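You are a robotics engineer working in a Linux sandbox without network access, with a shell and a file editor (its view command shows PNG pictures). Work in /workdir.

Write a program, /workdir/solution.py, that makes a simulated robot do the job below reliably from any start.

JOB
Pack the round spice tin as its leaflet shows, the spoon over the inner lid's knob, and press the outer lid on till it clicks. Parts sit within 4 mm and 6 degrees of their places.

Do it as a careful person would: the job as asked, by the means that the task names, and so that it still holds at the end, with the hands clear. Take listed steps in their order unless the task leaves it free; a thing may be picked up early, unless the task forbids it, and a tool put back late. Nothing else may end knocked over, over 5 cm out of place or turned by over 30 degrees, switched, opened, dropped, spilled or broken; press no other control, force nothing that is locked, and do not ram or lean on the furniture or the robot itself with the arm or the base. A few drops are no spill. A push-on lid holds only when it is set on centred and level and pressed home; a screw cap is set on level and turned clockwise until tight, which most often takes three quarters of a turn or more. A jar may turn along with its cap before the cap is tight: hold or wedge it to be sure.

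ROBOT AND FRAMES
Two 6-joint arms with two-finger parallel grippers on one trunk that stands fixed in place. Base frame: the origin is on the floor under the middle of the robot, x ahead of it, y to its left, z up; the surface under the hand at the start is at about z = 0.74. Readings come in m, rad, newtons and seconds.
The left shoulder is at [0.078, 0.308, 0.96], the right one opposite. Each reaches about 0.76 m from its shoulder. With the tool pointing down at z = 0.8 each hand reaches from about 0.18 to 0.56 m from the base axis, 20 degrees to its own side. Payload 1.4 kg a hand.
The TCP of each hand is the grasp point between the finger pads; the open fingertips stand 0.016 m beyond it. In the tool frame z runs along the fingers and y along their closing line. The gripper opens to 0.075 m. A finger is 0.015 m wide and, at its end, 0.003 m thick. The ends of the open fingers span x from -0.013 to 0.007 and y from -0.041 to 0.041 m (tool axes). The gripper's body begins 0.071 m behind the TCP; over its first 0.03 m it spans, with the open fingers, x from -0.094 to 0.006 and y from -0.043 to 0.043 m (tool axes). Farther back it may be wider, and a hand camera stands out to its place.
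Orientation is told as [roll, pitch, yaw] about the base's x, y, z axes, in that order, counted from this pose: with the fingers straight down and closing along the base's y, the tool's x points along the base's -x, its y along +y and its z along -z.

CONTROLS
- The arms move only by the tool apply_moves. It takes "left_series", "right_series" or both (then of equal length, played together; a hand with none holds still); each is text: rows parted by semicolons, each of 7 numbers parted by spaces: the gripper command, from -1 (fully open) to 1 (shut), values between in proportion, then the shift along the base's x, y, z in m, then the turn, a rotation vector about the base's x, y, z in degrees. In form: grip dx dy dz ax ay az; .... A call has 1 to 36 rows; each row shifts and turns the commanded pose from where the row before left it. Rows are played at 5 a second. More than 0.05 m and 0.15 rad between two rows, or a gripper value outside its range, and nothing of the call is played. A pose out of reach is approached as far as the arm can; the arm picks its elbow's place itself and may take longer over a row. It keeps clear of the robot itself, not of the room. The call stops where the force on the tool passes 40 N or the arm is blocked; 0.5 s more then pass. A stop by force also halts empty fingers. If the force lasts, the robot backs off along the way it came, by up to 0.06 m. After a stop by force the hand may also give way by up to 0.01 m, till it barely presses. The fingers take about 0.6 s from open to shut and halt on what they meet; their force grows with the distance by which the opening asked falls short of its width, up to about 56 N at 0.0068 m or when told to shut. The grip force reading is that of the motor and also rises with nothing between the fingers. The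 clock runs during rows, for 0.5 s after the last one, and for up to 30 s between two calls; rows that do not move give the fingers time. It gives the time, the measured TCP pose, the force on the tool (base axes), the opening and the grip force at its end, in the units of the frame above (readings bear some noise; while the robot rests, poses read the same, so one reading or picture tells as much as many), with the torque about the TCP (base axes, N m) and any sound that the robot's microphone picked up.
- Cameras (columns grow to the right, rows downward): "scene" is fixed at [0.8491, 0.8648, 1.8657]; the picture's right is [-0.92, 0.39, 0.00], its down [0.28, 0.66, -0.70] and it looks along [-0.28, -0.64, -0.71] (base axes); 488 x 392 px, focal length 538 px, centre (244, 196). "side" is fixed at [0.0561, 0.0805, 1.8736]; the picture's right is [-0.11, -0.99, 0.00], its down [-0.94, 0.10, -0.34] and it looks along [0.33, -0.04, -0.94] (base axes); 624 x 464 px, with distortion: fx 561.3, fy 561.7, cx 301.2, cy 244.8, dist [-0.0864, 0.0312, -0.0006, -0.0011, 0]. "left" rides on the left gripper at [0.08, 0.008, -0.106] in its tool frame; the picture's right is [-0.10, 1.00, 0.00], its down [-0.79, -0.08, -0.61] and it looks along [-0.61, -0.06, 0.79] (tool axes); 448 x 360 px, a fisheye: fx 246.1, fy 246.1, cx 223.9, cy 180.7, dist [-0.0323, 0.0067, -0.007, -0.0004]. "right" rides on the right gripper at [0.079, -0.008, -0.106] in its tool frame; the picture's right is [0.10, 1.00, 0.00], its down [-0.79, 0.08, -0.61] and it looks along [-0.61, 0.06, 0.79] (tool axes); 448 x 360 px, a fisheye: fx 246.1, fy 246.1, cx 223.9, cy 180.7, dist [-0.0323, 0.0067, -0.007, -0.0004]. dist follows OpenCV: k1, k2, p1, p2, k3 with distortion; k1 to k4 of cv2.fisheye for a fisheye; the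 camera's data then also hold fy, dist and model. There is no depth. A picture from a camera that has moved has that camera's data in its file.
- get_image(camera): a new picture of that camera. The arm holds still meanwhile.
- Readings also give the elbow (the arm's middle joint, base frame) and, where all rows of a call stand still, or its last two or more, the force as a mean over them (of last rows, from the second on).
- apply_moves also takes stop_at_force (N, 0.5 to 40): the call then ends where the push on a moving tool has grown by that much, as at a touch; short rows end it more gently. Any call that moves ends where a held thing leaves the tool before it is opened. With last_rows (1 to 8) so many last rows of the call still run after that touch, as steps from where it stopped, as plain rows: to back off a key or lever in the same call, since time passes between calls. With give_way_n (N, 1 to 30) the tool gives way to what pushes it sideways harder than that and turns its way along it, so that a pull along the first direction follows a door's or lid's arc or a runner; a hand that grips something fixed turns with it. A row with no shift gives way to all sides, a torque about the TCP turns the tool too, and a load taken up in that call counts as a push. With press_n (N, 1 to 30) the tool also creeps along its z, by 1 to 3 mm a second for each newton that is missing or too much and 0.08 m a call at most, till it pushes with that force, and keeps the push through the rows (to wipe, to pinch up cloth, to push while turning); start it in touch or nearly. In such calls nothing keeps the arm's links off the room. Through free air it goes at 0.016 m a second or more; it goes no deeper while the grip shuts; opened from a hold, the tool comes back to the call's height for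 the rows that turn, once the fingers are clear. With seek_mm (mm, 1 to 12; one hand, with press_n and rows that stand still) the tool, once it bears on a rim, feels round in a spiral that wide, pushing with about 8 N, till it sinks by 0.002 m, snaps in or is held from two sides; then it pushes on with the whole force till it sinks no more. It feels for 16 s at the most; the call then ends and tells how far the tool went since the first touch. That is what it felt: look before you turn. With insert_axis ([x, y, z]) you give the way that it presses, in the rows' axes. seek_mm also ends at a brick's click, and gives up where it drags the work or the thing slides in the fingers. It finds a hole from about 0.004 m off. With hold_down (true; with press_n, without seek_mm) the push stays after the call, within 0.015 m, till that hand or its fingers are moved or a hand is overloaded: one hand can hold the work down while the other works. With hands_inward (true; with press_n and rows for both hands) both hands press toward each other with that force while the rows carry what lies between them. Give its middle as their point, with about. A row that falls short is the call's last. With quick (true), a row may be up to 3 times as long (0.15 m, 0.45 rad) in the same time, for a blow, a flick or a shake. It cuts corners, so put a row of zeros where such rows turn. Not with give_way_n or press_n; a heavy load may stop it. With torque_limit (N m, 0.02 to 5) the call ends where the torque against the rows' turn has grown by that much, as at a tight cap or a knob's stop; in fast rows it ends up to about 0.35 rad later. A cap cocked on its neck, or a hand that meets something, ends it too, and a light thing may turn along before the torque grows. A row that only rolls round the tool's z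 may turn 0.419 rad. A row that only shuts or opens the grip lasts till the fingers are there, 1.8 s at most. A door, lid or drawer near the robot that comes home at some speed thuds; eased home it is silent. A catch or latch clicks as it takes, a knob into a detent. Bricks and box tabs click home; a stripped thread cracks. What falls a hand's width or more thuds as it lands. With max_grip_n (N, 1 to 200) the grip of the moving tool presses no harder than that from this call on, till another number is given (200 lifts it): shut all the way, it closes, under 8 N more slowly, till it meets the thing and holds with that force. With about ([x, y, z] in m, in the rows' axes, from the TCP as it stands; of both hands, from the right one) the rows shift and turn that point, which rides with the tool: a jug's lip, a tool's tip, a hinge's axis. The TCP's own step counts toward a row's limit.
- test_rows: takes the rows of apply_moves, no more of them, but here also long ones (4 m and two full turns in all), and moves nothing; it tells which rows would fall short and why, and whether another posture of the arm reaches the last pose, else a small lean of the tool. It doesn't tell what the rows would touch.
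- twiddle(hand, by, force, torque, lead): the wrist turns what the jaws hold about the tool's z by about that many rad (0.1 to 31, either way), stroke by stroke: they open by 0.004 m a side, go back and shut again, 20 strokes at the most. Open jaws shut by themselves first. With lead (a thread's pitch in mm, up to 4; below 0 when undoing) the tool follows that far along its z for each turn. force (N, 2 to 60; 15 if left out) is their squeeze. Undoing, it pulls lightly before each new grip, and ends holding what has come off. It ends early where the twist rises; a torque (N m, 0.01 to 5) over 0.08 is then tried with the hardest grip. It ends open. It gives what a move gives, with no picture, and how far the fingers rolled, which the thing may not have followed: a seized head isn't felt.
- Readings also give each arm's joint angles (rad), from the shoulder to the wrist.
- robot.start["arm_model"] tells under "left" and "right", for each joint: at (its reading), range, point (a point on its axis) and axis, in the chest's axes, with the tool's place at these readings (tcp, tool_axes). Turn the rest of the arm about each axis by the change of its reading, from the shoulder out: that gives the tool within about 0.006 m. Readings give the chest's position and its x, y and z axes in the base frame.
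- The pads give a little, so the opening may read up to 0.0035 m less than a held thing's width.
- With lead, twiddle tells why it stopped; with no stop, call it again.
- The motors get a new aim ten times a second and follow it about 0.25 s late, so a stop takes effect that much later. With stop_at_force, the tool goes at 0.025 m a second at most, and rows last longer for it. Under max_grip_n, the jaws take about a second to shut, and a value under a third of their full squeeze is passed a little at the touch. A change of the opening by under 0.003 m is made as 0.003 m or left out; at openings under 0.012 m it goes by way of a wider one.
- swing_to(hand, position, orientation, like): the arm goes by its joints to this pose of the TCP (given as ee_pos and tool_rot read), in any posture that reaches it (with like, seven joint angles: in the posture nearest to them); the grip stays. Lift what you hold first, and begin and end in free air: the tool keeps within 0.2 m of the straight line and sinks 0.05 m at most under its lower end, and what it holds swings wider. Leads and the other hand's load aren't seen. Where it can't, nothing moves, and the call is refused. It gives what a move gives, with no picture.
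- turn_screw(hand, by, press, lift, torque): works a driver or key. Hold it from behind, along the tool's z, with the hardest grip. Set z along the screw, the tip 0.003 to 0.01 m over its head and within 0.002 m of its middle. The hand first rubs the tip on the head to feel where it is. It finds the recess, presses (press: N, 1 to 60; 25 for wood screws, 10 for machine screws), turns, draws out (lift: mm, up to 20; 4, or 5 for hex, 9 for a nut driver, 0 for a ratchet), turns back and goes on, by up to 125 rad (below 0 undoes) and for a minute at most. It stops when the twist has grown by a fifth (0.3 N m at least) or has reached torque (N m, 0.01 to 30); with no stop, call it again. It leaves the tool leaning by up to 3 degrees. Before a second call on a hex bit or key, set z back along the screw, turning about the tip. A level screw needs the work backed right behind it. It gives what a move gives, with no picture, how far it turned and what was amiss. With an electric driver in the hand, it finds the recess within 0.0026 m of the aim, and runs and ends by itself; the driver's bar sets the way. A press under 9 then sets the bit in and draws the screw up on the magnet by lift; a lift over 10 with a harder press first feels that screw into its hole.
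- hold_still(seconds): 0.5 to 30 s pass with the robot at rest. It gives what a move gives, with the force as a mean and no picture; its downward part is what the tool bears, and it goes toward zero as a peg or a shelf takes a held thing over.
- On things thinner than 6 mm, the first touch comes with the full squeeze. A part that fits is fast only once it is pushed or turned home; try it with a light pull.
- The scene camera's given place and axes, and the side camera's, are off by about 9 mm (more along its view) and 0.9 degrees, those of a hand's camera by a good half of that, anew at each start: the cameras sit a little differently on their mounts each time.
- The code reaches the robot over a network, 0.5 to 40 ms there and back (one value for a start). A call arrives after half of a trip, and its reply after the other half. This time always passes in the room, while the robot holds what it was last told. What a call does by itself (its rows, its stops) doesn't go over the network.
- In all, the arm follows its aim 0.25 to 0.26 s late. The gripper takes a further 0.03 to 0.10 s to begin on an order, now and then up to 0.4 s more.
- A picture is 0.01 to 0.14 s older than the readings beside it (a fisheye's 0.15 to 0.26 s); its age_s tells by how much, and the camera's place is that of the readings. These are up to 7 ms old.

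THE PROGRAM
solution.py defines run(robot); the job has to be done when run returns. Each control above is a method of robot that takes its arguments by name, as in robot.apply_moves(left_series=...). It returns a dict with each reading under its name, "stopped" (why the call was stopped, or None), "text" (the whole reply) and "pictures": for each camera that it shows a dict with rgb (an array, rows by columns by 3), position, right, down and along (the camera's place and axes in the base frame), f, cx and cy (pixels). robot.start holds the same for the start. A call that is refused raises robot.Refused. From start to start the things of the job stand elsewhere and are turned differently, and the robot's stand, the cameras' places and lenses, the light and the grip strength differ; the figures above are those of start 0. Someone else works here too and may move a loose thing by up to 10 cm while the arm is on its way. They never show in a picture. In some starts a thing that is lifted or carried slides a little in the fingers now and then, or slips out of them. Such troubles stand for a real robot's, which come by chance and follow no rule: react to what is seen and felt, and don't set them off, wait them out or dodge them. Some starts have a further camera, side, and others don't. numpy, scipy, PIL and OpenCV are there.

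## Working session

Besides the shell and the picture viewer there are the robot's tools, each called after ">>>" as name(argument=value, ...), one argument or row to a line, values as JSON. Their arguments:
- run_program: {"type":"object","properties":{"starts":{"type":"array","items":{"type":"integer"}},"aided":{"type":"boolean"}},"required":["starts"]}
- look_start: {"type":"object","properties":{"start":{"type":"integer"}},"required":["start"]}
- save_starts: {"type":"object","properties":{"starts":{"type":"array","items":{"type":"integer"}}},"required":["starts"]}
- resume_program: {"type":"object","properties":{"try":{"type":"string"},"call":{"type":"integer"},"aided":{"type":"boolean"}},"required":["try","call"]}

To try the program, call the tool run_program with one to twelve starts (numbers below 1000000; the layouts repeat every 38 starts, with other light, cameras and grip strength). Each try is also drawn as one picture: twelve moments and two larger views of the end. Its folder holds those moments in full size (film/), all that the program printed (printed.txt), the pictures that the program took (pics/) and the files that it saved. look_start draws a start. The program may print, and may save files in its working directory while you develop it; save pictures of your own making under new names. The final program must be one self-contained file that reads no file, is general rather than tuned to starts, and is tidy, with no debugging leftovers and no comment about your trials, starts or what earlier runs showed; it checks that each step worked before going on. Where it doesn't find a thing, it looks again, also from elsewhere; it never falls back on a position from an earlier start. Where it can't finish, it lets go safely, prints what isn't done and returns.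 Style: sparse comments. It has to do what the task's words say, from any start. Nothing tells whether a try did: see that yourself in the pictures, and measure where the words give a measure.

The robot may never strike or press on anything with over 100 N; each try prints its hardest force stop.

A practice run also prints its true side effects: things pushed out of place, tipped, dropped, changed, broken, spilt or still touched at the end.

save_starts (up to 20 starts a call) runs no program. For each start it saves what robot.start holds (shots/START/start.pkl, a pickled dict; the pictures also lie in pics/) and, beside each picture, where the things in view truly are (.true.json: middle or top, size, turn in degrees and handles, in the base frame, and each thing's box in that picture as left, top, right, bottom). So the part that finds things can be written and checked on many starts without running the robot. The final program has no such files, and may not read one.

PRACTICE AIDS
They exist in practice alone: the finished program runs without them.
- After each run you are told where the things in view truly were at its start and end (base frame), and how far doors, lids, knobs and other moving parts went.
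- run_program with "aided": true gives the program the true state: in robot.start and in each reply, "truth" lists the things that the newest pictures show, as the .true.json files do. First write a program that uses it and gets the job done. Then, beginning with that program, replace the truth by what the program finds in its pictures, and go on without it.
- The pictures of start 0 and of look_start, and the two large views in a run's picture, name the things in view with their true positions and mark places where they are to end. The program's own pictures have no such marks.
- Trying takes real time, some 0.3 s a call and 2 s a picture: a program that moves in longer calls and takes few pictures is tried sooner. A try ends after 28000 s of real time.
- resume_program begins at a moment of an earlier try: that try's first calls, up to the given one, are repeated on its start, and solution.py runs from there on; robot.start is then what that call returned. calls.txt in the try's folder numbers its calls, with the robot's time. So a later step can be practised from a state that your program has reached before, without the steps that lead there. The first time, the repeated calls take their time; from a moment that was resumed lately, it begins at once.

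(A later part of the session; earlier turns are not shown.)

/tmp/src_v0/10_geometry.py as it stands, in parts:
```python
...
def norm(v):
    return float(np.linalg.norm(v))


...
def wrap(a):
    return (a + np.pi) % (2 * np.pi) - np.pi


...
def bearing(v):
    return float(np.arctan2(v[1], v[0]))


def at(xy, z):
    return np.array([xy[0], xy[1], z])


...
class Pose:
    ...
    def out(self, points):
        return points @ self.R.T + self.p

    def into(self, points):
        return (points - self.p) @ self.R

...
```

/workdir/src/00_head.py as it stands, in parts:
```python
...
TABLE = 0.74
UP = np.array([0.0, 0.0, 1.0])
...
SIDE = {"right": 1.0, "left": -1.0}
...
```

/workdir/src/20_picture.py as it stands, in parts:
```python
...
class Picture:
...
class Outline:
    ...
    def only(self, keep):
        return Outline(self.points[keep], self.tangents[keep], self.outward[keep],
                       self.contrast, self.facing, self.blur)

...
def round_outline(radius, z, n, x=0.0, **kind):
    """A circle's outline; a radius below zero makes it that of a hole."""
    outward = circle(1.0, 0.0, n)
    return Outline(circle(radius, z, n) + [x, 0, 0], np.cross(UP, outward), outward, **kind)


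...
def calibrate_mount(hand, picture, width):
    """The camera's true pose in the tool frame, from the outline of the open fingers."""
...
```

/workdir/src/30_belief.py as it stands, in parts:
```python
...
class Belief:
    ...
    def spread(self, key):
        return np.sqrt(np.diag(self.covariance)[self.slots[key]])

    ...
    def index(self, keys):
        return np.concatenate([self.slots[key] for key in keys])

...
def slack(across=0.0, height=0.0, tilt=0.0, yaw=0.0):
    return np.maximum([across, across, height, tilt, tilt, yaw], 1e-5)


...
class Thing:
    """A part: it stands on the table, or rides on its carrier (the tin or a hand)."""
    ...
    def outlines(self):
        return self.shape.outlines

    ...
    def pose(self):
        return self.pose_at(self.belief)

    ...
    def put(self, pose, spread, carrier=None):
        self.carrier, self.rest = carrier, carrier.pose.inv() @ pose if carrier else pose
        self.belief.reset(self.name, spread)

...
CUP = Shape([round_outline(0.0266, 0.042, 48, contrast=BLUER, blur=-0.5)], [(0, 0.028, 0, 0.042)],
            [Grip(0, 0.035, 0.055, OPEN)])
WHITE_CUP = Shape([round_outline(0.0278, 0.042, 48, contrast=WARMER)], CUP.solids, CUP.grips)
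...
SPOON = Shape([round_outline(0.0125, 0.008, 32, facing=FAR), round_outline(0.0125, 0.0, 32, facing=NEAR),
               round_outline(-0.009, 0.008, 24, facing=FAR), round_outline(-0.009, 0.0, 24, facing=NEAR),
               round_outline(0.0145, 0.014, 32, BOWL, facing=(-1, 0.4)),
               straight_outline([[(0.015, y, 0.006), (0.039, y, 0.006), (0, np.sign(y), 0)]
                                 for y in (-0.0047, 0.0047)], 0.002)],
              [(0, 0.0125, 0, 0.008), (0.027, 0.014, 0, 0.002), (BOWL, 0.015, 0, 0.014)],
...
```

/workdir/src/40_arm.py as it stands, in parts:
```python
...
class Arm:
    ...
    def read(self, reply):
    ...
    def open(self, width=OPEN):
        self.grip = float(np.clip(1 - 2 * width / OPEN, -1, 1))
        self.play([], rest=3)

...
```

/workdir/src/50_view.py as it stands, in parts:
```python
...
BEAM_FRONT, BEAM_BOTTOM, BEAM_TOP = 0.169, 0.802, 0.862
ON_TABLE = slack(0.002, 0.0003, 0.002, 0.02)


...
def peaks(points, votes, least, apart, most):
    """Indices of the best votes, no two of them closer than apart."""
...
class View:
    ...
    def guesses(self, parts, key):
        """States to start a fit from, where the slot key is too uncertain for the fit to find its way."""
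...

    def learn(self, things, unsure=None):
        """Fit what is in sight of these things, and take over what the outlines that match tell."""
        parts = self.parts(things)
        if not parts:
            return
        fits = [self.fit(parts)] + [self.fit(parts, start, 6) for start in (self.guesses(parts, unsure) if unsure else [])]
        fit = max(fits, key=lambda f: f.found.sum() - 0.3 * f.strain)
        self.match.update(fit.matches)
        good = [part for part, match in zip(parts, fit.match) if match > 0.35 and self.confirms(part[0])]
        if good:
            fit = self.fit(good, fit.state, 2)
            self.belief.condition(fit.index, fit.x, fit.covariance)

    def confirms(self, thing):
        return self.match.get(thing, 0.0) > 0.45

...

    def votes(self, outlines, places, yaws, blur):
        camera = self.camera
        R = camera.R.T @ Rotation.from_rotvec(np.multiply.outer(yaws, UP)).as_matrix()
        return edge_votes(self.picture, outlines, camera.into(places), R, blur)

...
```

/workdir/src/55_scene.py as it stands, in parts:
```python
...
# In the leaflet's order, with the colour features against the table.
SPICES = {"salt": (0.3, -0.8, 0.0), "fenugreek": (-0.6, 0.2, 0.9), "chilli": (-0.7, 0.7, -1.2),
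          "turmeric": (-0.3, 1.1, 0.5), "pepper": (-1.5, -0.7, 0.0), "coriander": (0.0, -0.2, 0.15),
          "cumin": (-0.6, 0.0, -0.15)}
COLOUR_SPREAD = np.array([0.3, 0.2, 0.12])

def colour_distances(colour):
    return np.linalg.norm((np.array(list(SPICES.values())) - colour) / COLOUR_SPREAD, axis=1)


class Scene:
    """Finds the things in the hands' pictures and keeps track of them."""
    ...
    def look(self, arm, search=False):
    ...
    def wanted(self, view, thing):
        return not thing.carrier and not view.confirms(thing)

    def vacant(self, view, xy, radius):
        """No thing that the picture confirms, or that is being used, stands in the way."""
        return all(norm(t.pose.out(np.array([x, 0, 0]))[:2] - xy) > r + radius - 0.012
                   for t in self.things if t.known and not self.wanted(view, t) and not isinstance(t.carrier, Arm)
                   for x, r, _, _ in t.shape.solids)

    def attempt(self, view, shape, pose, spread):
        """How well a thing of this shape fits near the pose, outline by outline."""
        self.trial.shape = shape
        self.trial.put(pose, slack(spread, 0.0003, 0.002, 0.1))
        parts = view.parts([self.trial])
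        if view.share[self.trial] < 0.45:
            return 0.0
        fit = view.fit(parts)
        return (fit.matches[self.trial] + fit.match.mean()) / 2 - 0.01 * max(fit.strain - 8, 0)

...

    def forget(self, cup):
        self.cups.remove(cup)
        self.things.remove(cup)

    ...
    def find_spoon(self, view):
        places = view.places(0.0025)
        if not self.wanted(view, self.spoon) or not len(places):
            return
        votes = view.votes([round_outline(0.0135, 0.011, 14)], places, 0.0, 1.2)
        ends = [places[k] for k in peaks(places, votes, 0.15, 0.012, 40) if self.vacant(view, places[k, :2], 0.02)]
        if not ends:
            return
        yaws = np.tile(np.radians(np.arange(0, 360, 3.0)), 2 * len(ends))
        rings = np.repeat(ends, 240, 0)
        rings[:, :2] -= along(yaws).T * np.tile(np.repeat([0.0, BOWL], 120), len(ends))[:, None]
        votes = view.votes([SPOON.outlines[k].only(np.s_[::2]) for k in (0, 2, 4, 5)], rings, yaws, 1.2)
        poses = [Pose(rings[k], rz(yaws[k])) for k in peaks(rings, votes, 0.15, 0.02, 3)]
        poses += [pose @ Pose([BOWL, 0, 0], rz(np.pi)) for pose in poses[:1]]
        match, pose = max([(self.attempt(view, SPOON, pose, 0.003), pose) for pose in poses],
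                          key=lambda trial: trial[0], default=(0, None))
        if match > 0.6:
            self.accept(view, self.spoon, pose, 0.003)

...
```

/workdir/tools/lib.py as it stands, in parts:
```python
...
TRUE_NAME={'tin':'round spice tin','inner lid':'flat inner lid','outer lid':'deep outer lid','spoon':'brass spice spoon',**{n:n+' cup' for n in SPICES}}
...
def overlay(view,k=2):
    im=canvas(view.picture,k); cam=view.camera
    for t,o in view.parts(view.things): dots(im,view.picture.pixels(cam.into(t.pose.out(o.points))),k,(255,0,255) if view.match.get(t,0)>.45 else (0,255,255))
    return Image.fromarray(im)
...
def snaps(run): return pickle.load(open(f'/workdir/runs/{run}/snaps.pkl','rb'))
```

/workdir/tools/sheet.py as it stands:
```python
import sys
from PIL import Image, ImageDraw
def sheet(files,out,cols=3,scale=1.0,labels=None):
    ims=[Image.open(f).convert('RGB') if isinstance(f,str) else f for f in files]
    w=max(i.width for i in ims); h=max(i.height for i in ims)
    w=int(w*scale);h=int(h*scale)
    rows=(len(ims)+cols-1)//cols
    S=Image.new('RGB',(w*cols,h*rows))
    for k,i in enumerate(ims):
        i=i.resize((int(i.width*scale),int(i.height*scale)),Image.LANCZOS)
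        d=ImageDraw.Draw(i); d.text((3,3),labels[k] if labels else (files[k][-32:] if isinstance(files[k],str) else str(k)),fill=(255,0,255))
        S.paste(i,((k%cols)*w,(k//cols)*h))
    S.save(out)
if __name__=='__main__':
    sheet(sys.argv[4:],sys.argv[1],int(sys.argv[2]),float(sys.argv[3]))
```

```bash
cd /workdir && cat > tools/t_find.py <<'E'
from lib import *
np.set_printoptions(precision=2)
VERB='-v' in sys.argv
class Replay:
    def __init__(s,st): s.start=st
    def get_image(s,camera): return s.reply
def run(name,nmax=8):
    L=pickle.load(open(f'/workdir/runs/{name}/log.pkl','rb')); T={}; rb=Replay(L[0][2]); S=Scene(rb); cnt={h:0 for h in SIDE}; ims=[]
    for h,a in S.arms.items(): a.mount,ok=calibrate_mount(h,Picture(L[0][2]['pictures'][h]),a.width)
    for n,k,r in L:
        for t in r.get('truth',[]): T[t['name']]=t
        if 'left_ee_pos' in r: S.arms['left' if 'left_series' in k else 'right'].read(r)
        if n=='get_image' and k['camera'] in SIDE and cnt[k['camera']]<nmax:
            cnt[k['camera']]+=1; rb.reply=r; t0=time.time(); v=S.look(S.arms[k['camera']],True); ims.append(overlay(v))
            nm={c:n for n,c in S.spices.items()}
            print(k['camera'][0],'%.1fs'%(time.time()-t0),' '.join('%s:%.2f%s'%(nm.get(t,t.name)[:5],m,'?'*t.doubted) for t,m in v.match.items()))
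            if VERB and S.tin.known: print('     ',np.round(S.belief[k['camera']][:6]*1000),np.round(S.belief.spread(k['camera'])[:6]*1000),'tin',(S.tin.xy-T[TRUE_NAME['tin']]['centre'][:2])*1000,S.belief.spread('tin')[:2]*1000)
    for n,t in [(t.name,t) for t in S.things[:4]]+list(S.spices.items()):
        tr=T[TRUE_NAME[n]]; c=t.pose.out(np.array([.0285*(n=='spoon'),0,0]))[:2] if t.known else np.zeros(2)
        print('  ',n,(c-tr['centre'][:2])*1000,np.average(*(lambda a,b:(a,0,b))(*zip(*t.colours))) if t.colours else '', np.degrees(wrap(bearing(t.pose.R[:,0])-np.radians(tr['yaw']))) if n=='spoon' and t.known else '')
    if VERB:
        for h in SIDE: print(np.round(S.belief[h].reshape(6,6)*1000,1))
    print(len(S.cups),'cups'); sheet(ims,'/workdir/view/a.png',4,.5)
for n in sys.argv[1:]:
    if n[0]!='-': run(n)
E
python3 tools/t_find.py 006_start0 006_start7 -v
```

```text
r 1.0s tin:0.97 turme:0.71 fenug:0.85 salt:0.96 spoon:0.85
      [ -4.   0.  -2.  32.   6. -10.] [ 9. 13. 16. 16. 10. 18.] tin [-7.53 13.66] [1.88 2.06]
r 0.7s tin:0.94 spoon:0.83 turme:0.67 fenug:0.86 salt:1.00 inner:1.00 outer:0.87
      [ 1.  4. -1. 22. 13.  0.] [ 8. 11. 15. 14.  8. 14.] tin [-8.93 12.93] [1.68 1.83]
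r 0.5s tin:0.98 inner:1.00 outer:0.77 spoon:0.93 turme:0.69 fenug:1.00 cumin:1.00 coria:0.71
      [19. -8.  7. 18.  5. 39.] [ 6. 10. 14. 12.  7. 11.] tin [-11.94  11.68] [1.42 1.49]
r 0.9s tin:1.00 turme:0.65 fenug:0.94 salt:0.79 cumin:1.00 coria:0.33 peppe:1.00
      [28. -6.  9. 17.  8. 51.] [ 5.  9. 13. 12.  6.  9.] tin [-12.53  11.6 ] [1.32 1.4 ]
r 0.8s tin:0.96 turme:0.77 fenug:0.85 salt:0.77 cumin:1.00 peppe:1.00
      [29. -7.  9. 18.  9. 53.] [ 5.  9. 13. 11.  6.  9.] tin [-12.49  11.45] [1.32 1.37]
r 0.8s tin:0.99 turme:0.79 fenug:0.94 salt:0.83 cumin:1.00 peppe:1.00
      [29. -3.  6. 20. 10. 52.] [ 5.  8. 13. 11.  6.  9.] tin [-12.21  11.39] [1.3  1.36]
r 0.4s tin:0.89 inner:1.00 outer:0.63 spoon:1.00 fenug:0.96 cumin:0.98 coria:0.60 chill:0.91 cup 8:0.62
      [34.  0. -5. 28. 12. 55.] [ 5.  7. 10. 10.  5.  9.] tin [-11.97  11.67] [1.14 1.11]
r 0.5s tin:1.00 inner:0.99 outer:0.82 spoon:0.85 fenug:0.93 cup 8:0.07?
      [33.  3. -8. 28. 11. 56.] [ 4.  7. 10. 10.  5.  9.] tin [-12.07  11.82] [1.11 1.1 ]
l 1.4s tin:1.00 inner:1.00 outer:1.00 spoon:0.83 turme:0.76 fenug:1.00 cumin:1.00 coria:0.67 cup 9:0.81
      [ 13. -24.  31.   9.  34.  89.] [ 8. 11. 18. 15. 10. 12.] tin [-11.36  11.51] [1.08 1.03]
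l 0.4s tin:0.99 inner:1.00 outer:1.00 spoon:0.79 turme:0.75 fenug:0.96 cumin:1.00 cup 9:0.15
      [ 11. -28.  32.   7.  38.  82.] [ 7. 11. 14. 12. 10. 11.] tin [-11.32  11.37] [1.07 1.02]
l 0.5s tin:0.89 inner:0.98 spoon:0.81 turme:0.83 fenug:0.92 salt:1.00 cumin:0.93 coria:0.48 chill:0.93 cup 9:0.04?
      [  7. -40.  39.  11.  26.  78.] [ 5.  8. 11. 10.  6.  9.] tin [-11.33  11.41] [1.07 1.01]
l 0.4s tin:0.99 inner:1.00 outer:0.81 spoon:0.87 fenug:0.98 cumin:0.92
      [  4. -34.  31.  15.  25.  71.] [ 5.  8. 10.  9.  5.  9.] tin [-11.29  11.32] [1.06 1.01]
l 0.4s tin:1.00 inner:1.00 outer:0.87 spoon:0.86 fenug:0.92 cumin:1.00
      [  4. -33.  28.  16.  26.  72.] [ 5.  8. 10.  9.  5.  9.] tin [-11.2   11.36] [1.06 1.  ]
l 0.4s tin:1.00 inner:1.00 outer:0.84 spoon:0.86 turme:0.42 fenug:1.00 cumin:1.00
      [  2. -31.  28.  14.  24.  70.] [ 5.  8. 10.  9.  5.  9.] tin [-11.19  11.35] [1.06 1.  ]
l 0.4s tin:0.99 spoon:0.86 turme:0.92 fenug:0.94 salt:0.96 cumin:1.00
      [  2. -26.  25.  14.  23.  70.] [ 5.  8. 10.  9.  5.  9.] tin [-11.02  11.23] [1.04 0.99]
l 0.6s tin:0.82 turme:0.92 fenug:1.00 salt:1.00 cumin:0.96 coria:0.60
      [ -4. -26.  25.   9.  23.  64.] [ 4.  7. 10.  9.  4.  9.] tin [-11.07  11.02] [1.04 0.99]
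   tin [-11.07  11.02]  
   inner lid [-3.59  7.2 ]  
   outer lid [-4.49 15.18]  
   spoon [-10.15   6.97]  1.781267466266251
   turmeric [-17.57   7.26] [-0.42  1.04  0.93] 
   fenugreek [-15.43  14.22] [-0.46 -0.    0.59] 
   salt [-19.11   5.22] [ 0.17 -0.48 -0.11] 
   cumin [-17.5   10.27] [-0.7   0.06 -0.09] 
   coriander [-19.11  11.6 ] [-0.05 -0.09  0.03] 
   pepper [-25.69   9.58] [-1.28 -0.3  -0.19] 
   chilli [-23.61  13.61] [-0.51  0.57 -0.8 ] 
[[27.7  0.8 -2.2 23.3  8.6 58.9]
 [ 8.5  6.3 -1.9 -5.5 -3.2  2.1]
 [ 1.   2.4  0.6  0.3 -0.8  0.8]
 [-0.  -0.  -0.  -0.  -0.   0. ]
 [ 0.2  0.3 -1.  -3.7  0.3  1.9]
 [-1.3 -3.6 -1.8  3.1  0.   0.2]]
[[ -3.8 -25.6  25.4   9.2  23.1  63.5]
 [  0.9   8.2 -10.   -7.3  -5.6   2.6]
 [  0.3   0.6  -1.5   0.4  -1.9   2.2]
 [ -0.    0.    0.    0.    0.   -0. ]
 [  1.1  -2.1   0.4  -1.3  -9.9  -0.8]
 [-10.5   0.9  -2.7   7.6  -8.6   0. ]]
7 cups
r 1.4s inner:1.00 outer:0.99 tin:0.95 turme:0.94 fenug:0.96 cumin:1.00 spoon:0.84
      [  5.  -6.  -2. -15.  40.  -2.] [ 9. 13. 16. 15. 10. 17.] tin [ 6.48 -5.36] [1.99 1.85]
r 0.6s tin:0.88 inner:1.00 outer:0.98 turme:0.83 fenug:1.00 cumin:1.00
      [  5. -10.   0. -16.  38.   1.] [ 8. 12. 15. 14. 10. 14.] tin [ 7.53 -5.64] [1.7  1.76]
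r 0.4s tin:0.97 inner:1.00 outer:0.82 spoon:0.69 turme:0.77 cumin:1.00
      [ -0.  -1.   5. -23.  28. -12.] [ 6.  8. 14. 13.  6. 10.] tin [ 8.73 -4.75] [1.55 1.68]
r 0.7s tin:0.99 outer:0.81 fenug:0.96 cumin:0.98 chill:1.00
      [-14.  -1.   4. -12.  17. -39.] [ 4.  7. 12. 12.  5.  9.] tin [ 8.91 -5.41] [1.46 1.43]
r 0.9s tin:0.92 outer:0.79 fenug:0.96 cumin:0.92 chill:0.83 coria:0.71 spoon:0.63
      [-11.  -2.   2. -11.  19. -35.] [ 4.  7. 12. 12.  4.  9.] tin [ 8.94 -5.65] [1.29 1.18]
r 0.8s tin:0.99 outer:0.90 spoon:0.20 fenug:0.92 cumin:0.98 chill:0.94 coria:0.66
      [-11.  -2.  -0. -11.  21. -34.] [ 4.  7. 12. 12.  4.  9.] tin [ 9.04 -5.7 ] [1.28 1.16]
r 0.7s tin:0.88 inner:1.00 outer:0.93 spoon:0.61 turme:0.87
      [-10.  -4.  -5.  -6.  22. -36.] [ 4.  7. 12. 11.  4.  8.] tin [ 8.72 -6.25] [1.13 1.1 ]
r 1.1s tin:0.94 outer:0.78 fenug:0.90 cumin:0.94 chill:0.96 coria:0.16? salt:0.84
      [ -9.  -1.  -1. -14.  24. -35.] [ 4.  6. 11. 10.  4.  8.] tin [ 8.46 -6.36] [1.09 1.03]
l 1.6s tin:0.92 inner:1.00 outer:1.00 turme:0.85 fenug:1.00 cumin:1.00 chill:0.42 coria:0.06? salt:0.58 peppe:1.00
      [  8.  -8.  -9. -44.   5.  35.] [ 7. 12. 18. 15. 10. 14.] tin [ 8.79 -6.31] [1.05 0.98]
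l 0.8s tin:0.78 inner:0.96 outer:0.45 spoon:0.62 turme:0.86 fenug:0.91 cumin:0.88 chill:0.92 coria:0.04? salt:0.50
      [  5.  -9.  -3. -52.   1.  29.] [ 7. 11. 14. 12.  9. 12.] tin [ 9.02 -6.35] [1.03 0.97]
l 0.8s tin:0.95 inner:1.00 spoon:0.53 turme:0.77 fenug:0.84 cumin:1.00 chill:0.98 coria:0.63 peppe:1.00 salt:0.73
      [  9.  -6.  -6. -51.   9.  37.] [ 5.  9. 13. 11.  7. 10.] tin [ 9.83 -6.39] [0.97 0.91]
l 0.7s tin:0.92 inner:1.00 outer:0.83 fenug:0.96 cumin:1.00 coria:0.77 cup 9:0.62
      [ 12.  -3. -10. -48.   7.  39.] [ 4.  8. 12. 11.  5.  9.] tin [ 9.83 -6.43] [0.94 0.86]
l 0.7s tin:0.98 inner:1.00 outer:0.83 fenug:0.96 cumin:1.00 coria:0.73 cup 9:0.48
      [ 12.  -3. -10. -49.   8.  40.] [ 4.  8. 12. 10.  5.  9.] tin [ 9.89 -6.41] [0.94 0.86]
l 0.9s tin:0.93 inner:1.00 outer:0.84 fenug:1.00 cumin:1.00 coria:0.75 cup 9:0.67
      [ 12.  -3.  -9. -50.   8.  40.] [ 4.  8. 11. 10.  5.  9.] tin [ 9.88 -6.39] [0.94 0.85]
l 0.8s tin:0.74 inner:1.00 outer:0.76 spoon:0.47 turme:0.83 fenug:0.81 cumin:0.85 chill:1.00 coria:0.50 peppe:0.96 salt:0.33? cup 9:0.00?
      [ 12.  -1.  -9. -53.   8.  41.] [ 4.  8. 11. 10.  5.  9.] tin [ 9.92 -6.47] [0.93 0.85]
l 0.6s tin:0.79 inner:0.98 outer:0.92 spoon:0.23 turme:0.79 fenug:1.00 cumin:1.00 coria:0.46 peppe:1.00
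      [ 12.  -2.  -8. -53.   9.  42.] [ 4.  8. 10.  9.  5.  9.] tin [ 9.95 -6.46] [0.93 0.85]
   tin [ 9.95 -6.46]  
   inner lid [ 4.53 -3.28]  
   outer lid [ 5.04 -8.49]  
   spoon [ 2.47 10.17]  176.3537618123057
   turmeric [12.21 -2.11] [-0.4   1.1   0.99] 
   fenugreek [14.83 -6.32] [-0.51 -0.09  0.64] 
   cumin [16.42 -4.47] [-0.74  0.07 -0.09] 
   chilli [19.58 -6.09] [-0.63  0.55 -0.9 ] 
   coriander [17.16 -6.98] [-0.06 -0.02  0.  ] 
   pepper [15.65 -1.14] [-0.98 -0.48 -0.18] 
   salt [10.67 -6.32] [ 0.32 -0.38 -0.18] 
[[-10.    1.3  -4.  -12.3  23.5 -35.6]
 [  4.3   4.4   2.1  -5.2  -3.8  -3.4]
 [  3.2   3.    1.9   2.3   0.2   4.7]
 [  0.    0.   -0.   -0.    0.   -0. ]
 [ -1.4   0.9  -0.4   2.8  -6.   -1.6]
 [  2.2   2.7  -2.4   0.1  -6.   -0.1]]
[[ 12.2  -1.7  -7.8 -53.4   9.4  41.7]
 [  4.2  10.2  -6.3  -7.2   0.6   1.3]
 [ -0.2   0.6   0.5  -1.   -1.1   1.6]
 [  0.   -0.   -0.    0.    0.   -0. ]
 [  0.2   1.1  -1.3   3.3  -2.1  -2.5]
 [ -1.6   1.   -0.3   4.2  -3.6  -0.1]]
7 cups
```

```bash
cd /workdir && python3 - <<'E'
import sys; sys.path.insert(0,'tools')
from lib import *
for r in ('008_start2','009_start0'):
    S=snaps(r); print(r,[(i,s['tag']) for i,s in enumerate(S)])
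S=snaps('008_start2'); S2=snaps('009_start0')
ims=[Image.fromarray(np.asarray(s['data']['rgb'],np.uint8)) for s in [S[-1],S[-2],S[-6],S[-9],S[-13],S[-21]]]
sheet(ims,'view/a.png',3,1.4)
E
```

```text
008_start2 [(0, 'survey'), (1, 'survey'), (2, 'survey'), (3, 'survey'), (4, 'survey'), (5, 'above'), (6, 'above2'), (7, 'at'), (8, 'lifted'), (9, 'place 0.064'), (10, 'place 0.064'), (11, 'place 0.048'), (12, 'place 0.048'), (13, 'place 0.03'), (14, 'place 0.015'), (15, 'place 0.004'), (16, 'placed'), (17, 'above'), (18, 'above2'), (19, 'at'), (20, 'lifted'), (21, 'place 0.064'), (22, 'place 0.064'), (23, 'place 0.048'), (24, 'place 0.048'), (25, 'place 0.03'), (26, 'place 0.015'), (27, 'place 0.004'), (28, 'placed'), (29, 'above'), (30, 'above2'), (31, 'at'), (32, 'lifted'), (33, 'place 0.064'), (34, 'place 0.064'), (35, 'place 0.048'), (36, 'place 0.048'), (37, 'place 0.03'), (38, 'place 0.015'), (39, 'place 0.004'), (40, 'placed')]
009_start0 [(0, 'survey'), (1, 'survey'), (2, 'survey'), (3, 'survey'), (4, 'survey'), (5, 'above'), (6, 'above2'), (7, 'at'), (8, 'lifted'), (9, 'turmeric 0.03'), (10, 'turmeric 0.012'), (11, 'placed'), (12, 'above'), (13, 'above2'), (14, 'at'), (15, 'lifted'), (16, 'inner lid 0.075'), (17, 'inner lid 0.062'), (18, 'inner lid 0.052'), (19, 'inner lid 0.046'), (20, 'placed'), (21, 'spoon'), (22, 'spoon'), (23, 'above'), (24, 'above2'), (25, 'at'), (26, 'lifted'), (27, 'spoon 0.075'), (28, 'spoon 0.066'), (29, 'spoon 0.055'), (30, 'spoon 0.049'), (31, 'placed'), (32, 'above'), (33, 'above2'), (34, 'at'), (35, 'lifted'), (36, 'outer lid 0.075'), (37, 'outer lid 0.064'), (38, 'outer lid 0.05'), (39, 'outer lid 0.04'), (40, 'placed')]
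```

View /workdir/view/a.png

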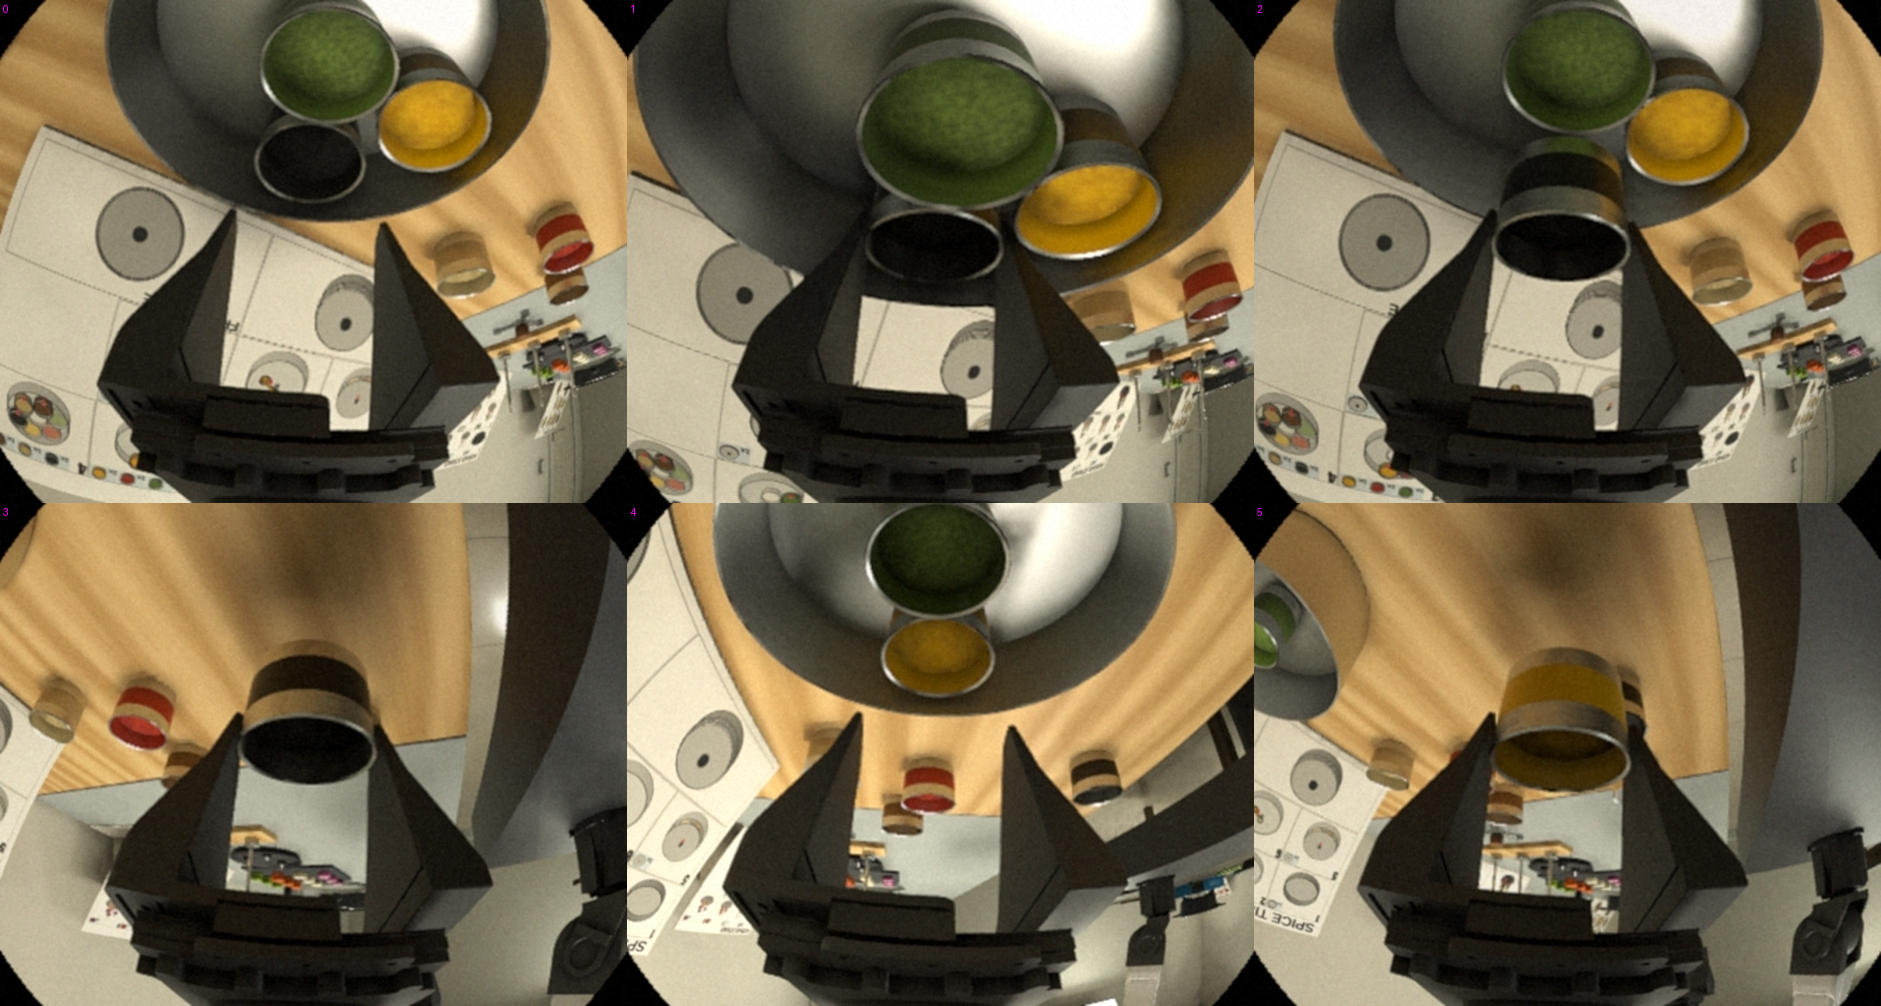

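```bash
cd /workdir && python3 - <<'E'
p='src/50_view.py'; s=open(p).read()
s=s.replace('''ON_TABLE = slack(0.002, 0.0003, 0.002, 0.02)
''','''ANYWHERE = slack(0.1, 0.0003, 0.002, 0.3)
''')
s=s.replace('''    def learn(self, things, unsure=None):
        """Fit what is in sight of these things, and take over what the outlines that match tell."""
        parts = self.parts(things)
        if not parts:
            return
        fits = [self.fit(parts)] + [self.fit(parts, start, 6) for start in (self.guesses(parts, unsure) if unsure else [])]
''','''    def learn(self, things, unsure=None, widest=12.0):
        """Fit what is in sight of these things, and take over what the outlines that match tell."""
        parts = self.parts(things)
        if not parts:
            return
        fits = [self.fit(parts, None, widest)]
        fits += [self.fit(parts, start, 6) for start in (self.guesses(parts, unsure) if unsure else [])]
''')
s=s.replace('''    def votes(self, outlines''','''    def ground(self, C, z):
        """Where the ray through a point in the camera's frame meets the height z."""
        camera = self.camera
        ray = camera.R @ C
        return camera.p + ray * (z - camera.p[2]) / ray[2]

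    def votes(self, outlines''')
open(p,'w').write(s)
p='src/55_scene.py'; s=open(p).read()
a=s.index('SPICES = {'); b=s.index('COLOUR_SPREAD')
s=s[:a]+'''SPICES = {"salt": (0.25, -0.45, -0.15), "fenugreek": (-0.5, -0.05, 0.62), "chilli": (-0.57, 0.56, -0.85),
          "turmeric": (-0.4, 1.07, 0.95), "pepper": (-1.15, -0.4, -0.18), "coriander": (-0.05, -0.05, 0.02),
          "cumin": (-0.72, 0.06, -0.09)}
'''+s[b:]
a=s.index('    def attempt('); b=s.index('    def forget(')
s=s[:a]+'''    def attempt(self, view, shape, pose, reach):
        """How well a thing of this shape fits near the pose, outline by outline."""
        self.trial.shape = shape
        self.trial.put(pose, ANYWHERE)
        parts = view.parts([self.trial])
        if view.share[self.trial] < 0.45 or not parts:
            return 0.0
        fit = view.fit(parts, None, reach)
        return (fit.matches[self.trial] + fit.match.mean()) / 2 - 0.01 * max(fit.strain - 8, 0)

    def accept(self, view, thing, pose, reach):
        thing.put(pose, ANYWHERE)
        view.learn([thing], None, reach)
        thing.doubted = not view.confirms(thing)

    def find_discs(self, view):
        for _ in range(3):
            places, trials = view.places(0.006), []
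            for thing in (self.tin, self.inner, self.outer):
                if self.wanted(view, thing) and len(places):
                    votes = view.votes([thing.shape.outlines[0].only(np.s_[::3])], places, 0.0, 3.0)
                    poses = [Pose(places[k]) for k in peaks(places, votes, 0.08, 0.05, 3)]
                    trials += [(self.attempt(view, thing.shape, pose, 12), thing, pose)
                               for pose in poses if self.vacant(view, pose.p[:2], 0.085)]
            match, thing, pose = max(trials, key=lambda trial: trial[0], default=(0, None, None))
            if match < 0.62:
                return
            self.accept(view, thing, pose, 12)

    def find_cups(self, view):
        places = view.places(0.003)
        votes = view.votes([round_outline(0.027, 0.042, 20)], places, 0.0, 1.2)
        for ray in view.camera.into(places[peaks(places, votes, 0.22, 0.04, 12)] + CUP.height * UP):
            pose, behind = Pose(at(view.ground(ray, TABLE + CUP.height), TABLE)), view.ground(ray, TABLE)
            if not (self.vacant(view, pose.p[:2], 0.028) and self.vacant(view, behind[:2], 0.028)):
                continue
            colour = view.colour(pose)
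            shape = WHITE_CUP if colour_distances(colour).argmin() == 0 else CUP
            if colour_distances(colour).min() < 4 and self.attempt(view, shape, pose, 4) > 0.6:
                cup = Thing(self.belief, f"cup {next(self.numbers)}", shape)
                for old in [c for c in self.cups if self.wanted(view, c) and norm(c.xy - pose.p[:2]) < 0.04]:
                    self.forget(old)
                self.cups.append(cup)
                self.things.append(cup)
                self.accept(view, cup, pose, 4)
                cup.colours.append((colour, 1.0))

'''+s[b:]
s=s.replace("self.attempt(view, SPOON, pose, 0.003)","self.attempt(view, SPOON, pose, 4)").replace("self.accept(view, self.spoon, pose, 0.003)","self.accept(view, self.spoon, pose, 4)").replace("ON_TABLE","ANYWHERE")
open(p,'w').write(s)
E
python3 tools/t_find.py 006_start0 006_start7 > /tmp/a.txt & python3 tools/t_find.py 006_start12 006_start21 > /tmp/b.txt; wait; cat /tmp/a.txt /tmp/b.txt
```

```text
r 1.1s tin:0.97 turme:0.71 fenug:0.93 salt:0.96 spoon:0.85
r 0.9s tin:0.95 spoon:0.81 turme:0.67 fenug:0.93 salt:1.00 inner:1.00 outer:0.86
r 0.6s tin:0.96 inner:1.00 outer:0.75 spoon:0.92 turme:0.69 fenug:1.00 cumin:1.00 coria:0.75
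r 1.2s tin:1.00 turme:0.71 fenug:0.96 salt:0.69 cumin:1.00 coria:0.33 peppe:1.00
r 1.1s tin:0.96 turme:0.81 fenug:0.90 salt:0.83 cumin:1.00 peppe:1.00
r 1.0s tin:0.99 turme:0.79 fenug:0.94 salt:0.81 cumin:0.96 peppe:0.98
r 0.5s tin:0.90 inner:1.00 outer:0.63 spoon:0.82 fenug:0.92 cumin:1.00 coria:0.69 chill:0.95
r 0.5s tin:1.00 inner:1.00 outer:0.82 spoon:0.85 fenug:1.00
l 2.2s tin:1.00 inner:1.00 outer:1.00 spoon:0.83 turme:0.67 fenug:1.00 cumin:1.00 coria:0.67
l 0.5s tin:1.00 inner:1.00 outer:0.96 spoon:0.78 turme:1.00 fenug:0.94 cumin:0.98
l 0.6s tin:0.87 inner:1.00 outer:0.58 spoon:0.86 turme:0.88 fenug:0.94 salt:0.98 cumin:0.93 coria:0.54 chill:0.50
l 0.5s tin:0.98 inner:1.00 outer:0.86 spoon:0.93 fenug:0.98 cumin:0.92
l 0.5s tin:1.00 inner:1.00 outer:0.86 spoon:0.85 fenug:0.92 cumin:1.00
l 1.1s tin:1.00 inner:1.00 outer:0.85 spoon:0.86 turme:0.67 fenug:0.98 cumin:1.00
l 0.8s tin:0.99 spoon:0.83 turme:0.90 fenug:0.94 salt:0.96 cumin:1.00
l 0.9s tin:1.00 turme:0.92 fenug:0.96 salt:0.96 cumin:0.96 coria:0.60
   tin [-1.48 -0.62]  
   inner lid [-4.2  1.1]  
   outer lid [-6.19 -1.87]  
   spoon [-2.06  1.55]  -0.6791996234340562
   turmeric [-0.87  2.54] [-0.4   1.03  0.92] 
   fenugreek [ 1.73 -0.28] [-0.45  0.01  0.53] 
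   salt [1.17 2.76] [ 0.16 -0.45 -0.11] 
   cumin [0.19 0.88] [-0.7   0.07 -0.07] 
   coriander [3.17 0.44] [-0.09 -0.09  0.01] 
   pepper [0.04 7.11] [-1.29 -0.3  -0.19] 
   chilli [5.03 0.88] [-0.45  0.5  -0.9 ] 
7 cups
r 1.5s inner:1.00 outer:0.99 tin:0.95 turme:0.88 fenug:0.96 cumin:1.00 spoon:0.90
r 0.6s tin:0.88 inner:1.00 outer:0.98 turme:0.83 fenug:1.00 cumin:1.00
r 1.8s tin:0.95 inner:1.00 outer:0.82 spoon:0.70 turme:0.75 cumin:1.00
r 1.5s tin:0.99 outer:0.83 fenug:0.96 cumin:0.98 chill:1.00 spoon:0.60
r 1.0s tin:0.64 outer:0.78 spoon:0.63 fenug:0.96 cumin:0.94 chill:0.79 coria:0.63
r 0.7s tin:0.99 outer:0.85 spoon:0.30 fenug:0.92 cumin:0.98 chill:0.94 coria:0.66
r 0.6s tin:0.93 inner:1.00 outer:0.92 spoon:0.67 turme:0.92
r 0.9s tin:0.94 outer:0.77 fenug:0.90 cumin:0.96 chill:0.96 coria:0.25? salt:0.88
l 1.7s tin:0.90 inner:1.00 outer:1.00 turme:0.85 fenug:1.00 cumin:1.00 chill:0.42 coria:0.08? salt:0.58 peppe:1.00
l 0.9s tin:0.80 inner:0.97 outer:0.46 spoon:0.61 turme:0.83 fenug:0.95 cumin:0.88 chill:0.90 coria:0.04? salt:0.52
l 1.1s tin:1.00 inner:1.00 spoon:0.50 turme:0.76 fenug:0.85 cumin:1.00 chill:0.88 coria:0.63 peppe:1.00 salt:0.81
l 0.7s tin:0.96 inner:1.00 outer:0.82 fenug:0.96 cumin:1.00 coria:0.79
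l 1.0s tin:0.98 inner:1.00 outer:0.83 fenug:0.96 cumin:1.00 coria:0.75
l 1.8s tin:0.95 inner:1.00 outer:0.84 fenug:1.00 cumin:1.00 coria:0.75
l 0.8s tin:0.76 inner:1.00 outer:0.80 spoon:0.55 turme:0.88 fenug:0.81 cumin:0.92 chill:0.96 coria:0.50 peppe:0.98 salt:1.00
l 0.8s tin:0.79 inner:0.98 outer:0.94 spoon:0.50 turme:0.79 fenug:1.00 cumin:1.00 coria:0.48 peppe:1.00
   tin [  9.26 -10.67]  
   inner lid [ 3.71 -7.43]  
   outer lid [  4.37 -12.83]  
   spoon [2.99 2.26]  -10.382554058025493
   turmeric [11.72 -6.51] [-0.4  1.1  1. ] 
   fenugreek [ 14.13 -10.64] [-0.5  -0.1   0.63] 
   cumin [15.82 -8.87] [-0.73  0.06 -0.09] 
   chilli [ 18.69 -10.79] [-0.62  0.55 -0.91] 
   coriander [ 16.63 -11.47] [-0.06 -0.02  0.  ] 
   pepper [15.25 -5.45] [-0.98 -0.48 -0.18] 
   salt [19.98 -7.6 ] [ 0.23 -0.29 -0.15] 
7 cups
r 1.2s inner:0.85 spoon:0.62
r 0.8s salt:0.85 fenug:0.85
r 1.6s inner:0.77 spoon:0.61 salt:1.00 fenug:0.81 chill:1.00 peppe:0.92 coria:0.60
r 1.0s salt:0.46 fenug:0.94 chill:1.00 peppe:0.98 coria:0.60
r 1.1s cup 1:0.44? fenug:0.94 chill:0.93 peppe:0.98 coria:0.56 salt:0.67
r 1.5s fenug:0.94 chill:1.00 peppe:1.00 coria:0.67 salt:0.56
r 1.2s fenug:0.70 peppe:0.73 coria:0.60 salt:0.44? spoon:0.82
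r 1.3s inner:0.62 spoon:0.00 fenug:0.18 chill:0.98 peppe:1.00 coria:0.54 salt:0.14? turme:0.65
l 3.8s inner:0.23 spoon:0.78 fenug:0.84 chill:0.77 peppe:0.75 coria:0.48 salt:1.00 turme:0.95 cumin:0.96
l 0.9s fenug:0.56 chill:0.62 peppe:0.94 coria:0.93 salt:0.56 cumin:1.00
l 1.1s inner:0.00 chill:0.74 peppe:1.00 coria:1.00 salt:0.88 turme:0.67 cumin:0.94 spoon:0.77
l 1.6s inner:1.00 spoon:0.76 fenug:0.83 salt:1.00 tin:0.87
l 1.1s tin:0.86 inner:1.00 spoon:0.93 fenug:0.73 salt:1.00
l 0.6s tin:0.88 inner:1.00 spoon:0.88 fenug:0.83 salt:1.00
l 1.8s tin:0.91 inner:0.97 spoon:0.87 fenug:0.71 chill:0.75 peppe:1.00 coria:0.96 salt:0.79 turme:0.71 cumin:0.92
l 1.3s tin:0.83 inner:0.96 fenug:0.75 salt:1.00 outer:0.82
   tin [-14.9   -7.28]  
   inner lid [-16.48  -9.93]  
   outer lid [-17.57  -4.93]  
   spoon [-18.04 -10.1 ]  1.4204023244343378
   fenugreek [-15.83  -6.58] [-0.5  -0.04  0.61] 
   chilli [-12.15  -5.82] [-0.7   0.65 -0.94] 
   pepper [-11.56  -3.38] [-0.96 -0.42 -0.15] 
   coriander [-11.75  -6.09] [-0.21 -0.06  0.05] 
   salt [-13.44  -6.35] [ 0.18 -0.44 -0.16] 
   turmeric [-14.67  -6.88] [-0.3   0.78  0.66] 
   cumin [-13.02  -5.82] [-0.49  0.06 -0.05] 
7 cups
r 1.7s tin:1.00 inner:0.99 outer:0.98 turme:0.96 peppe:1.00 fenug:0.98 cumin:1.00 spoon:0.75
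r 1.0s tin:0.99 inner:0.98 outer:1.00 spoon:0.78 turme:0.92 peppe:1.00 fenug:1.00 cumin:1.00 coria:0.71
r 0.8s tin:0.99 inner:1.00 outer:1.00 spoon:0.67 turme:0.94 peppe:1.00 fenug:1.00 cumin:0.96 coria:0.67
r 0.5s tin:1.00 inner:1.00 outer:1.00 spoon:0.72 peppe:1.00 fenug:0.98 cumin:1.00
r 0.8s tin:0.99 inner:1.00 outer:0.93 spoon:0.75 peppe:1.00 fenug:1.00 cumin:0.98
r 1.1s tin:1.00 inner:1.00 outer:0.93 spoon:0.83 peppe:1.00 fenug:1.00 cumin:0.98
r 1.7s tin:1.00 spoon:0.84 turme:0.90 peppe:1.00 fenug:1.00 cumin:1.00 coria:0.65
r 1.2s tin:1.00 turme:1.00 peppe:0.96 fenug:1.00 cumin:1.00 coria:0.56 chill:1.00
l 2.5s tin:0.58 inner:0.70 outer:0.89 spoon:0.82 turme:0.94 peppe:1.00 fenug:1.00 cumin:0.96 coria:0.85 chill:1.00
l 0.4s tin:0.90 inner:1.00 outer:0.87 spoon:0.82 turme:1.00 cumin:0.96 coria:1.00
l 0.4s tin:0.99 inner:0.67 outer:0.81 spoon:0.90 turme:0.92 cumin:0.94 coria:0.68
l 0.5s tin:0.95 inner:1.00 outer:0.92 spoon:0.82 turme:0.83 cumin:0.83
l 0.4s tin:0.96 inner:0.95 outer:0.89 spoon:0.77 turme:0.94 cumin:0.67
l 0.4s tin:0.97 inner:0.98 outer:0.93 spoon:0.88 turme:1.00
l 0.8s tin:0.96 outer:0.78 turme:1.00 peppe:0.98 fenug:1.00 cumin:0.95 coria:1.00 chill:0.98
l 0.4s tin:0.89 inner:1.00 outer:0.83 spoon:0.82 turme:1.00 fenug:0.91 cumin:1.00 coria:0.83
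   tin [1.95 5.24]  
   inner lid [3.28 3.59]  
   outer lid [3.89 7.23]  
   spoon [2.3  3.86]  0.6358341563800126
   turmeric [0.16 3.14] [-0.38  1.04  0.87] 
   pepper [-0.8   6.03] [-1.03 -0.5  -0.25] 
   fenugreek [0.08 6.74] [-0.48 -0.08  0.6 ] 
   cumin [1.38 5.76] [-0.65  0.19 -0.12] 
   coriander [-1.51  4.47] [-0.19 -0.05  0.07] 
   chilli [-1.51  5.87] [-0.93  0.77 -0.94] 
6 cups
```

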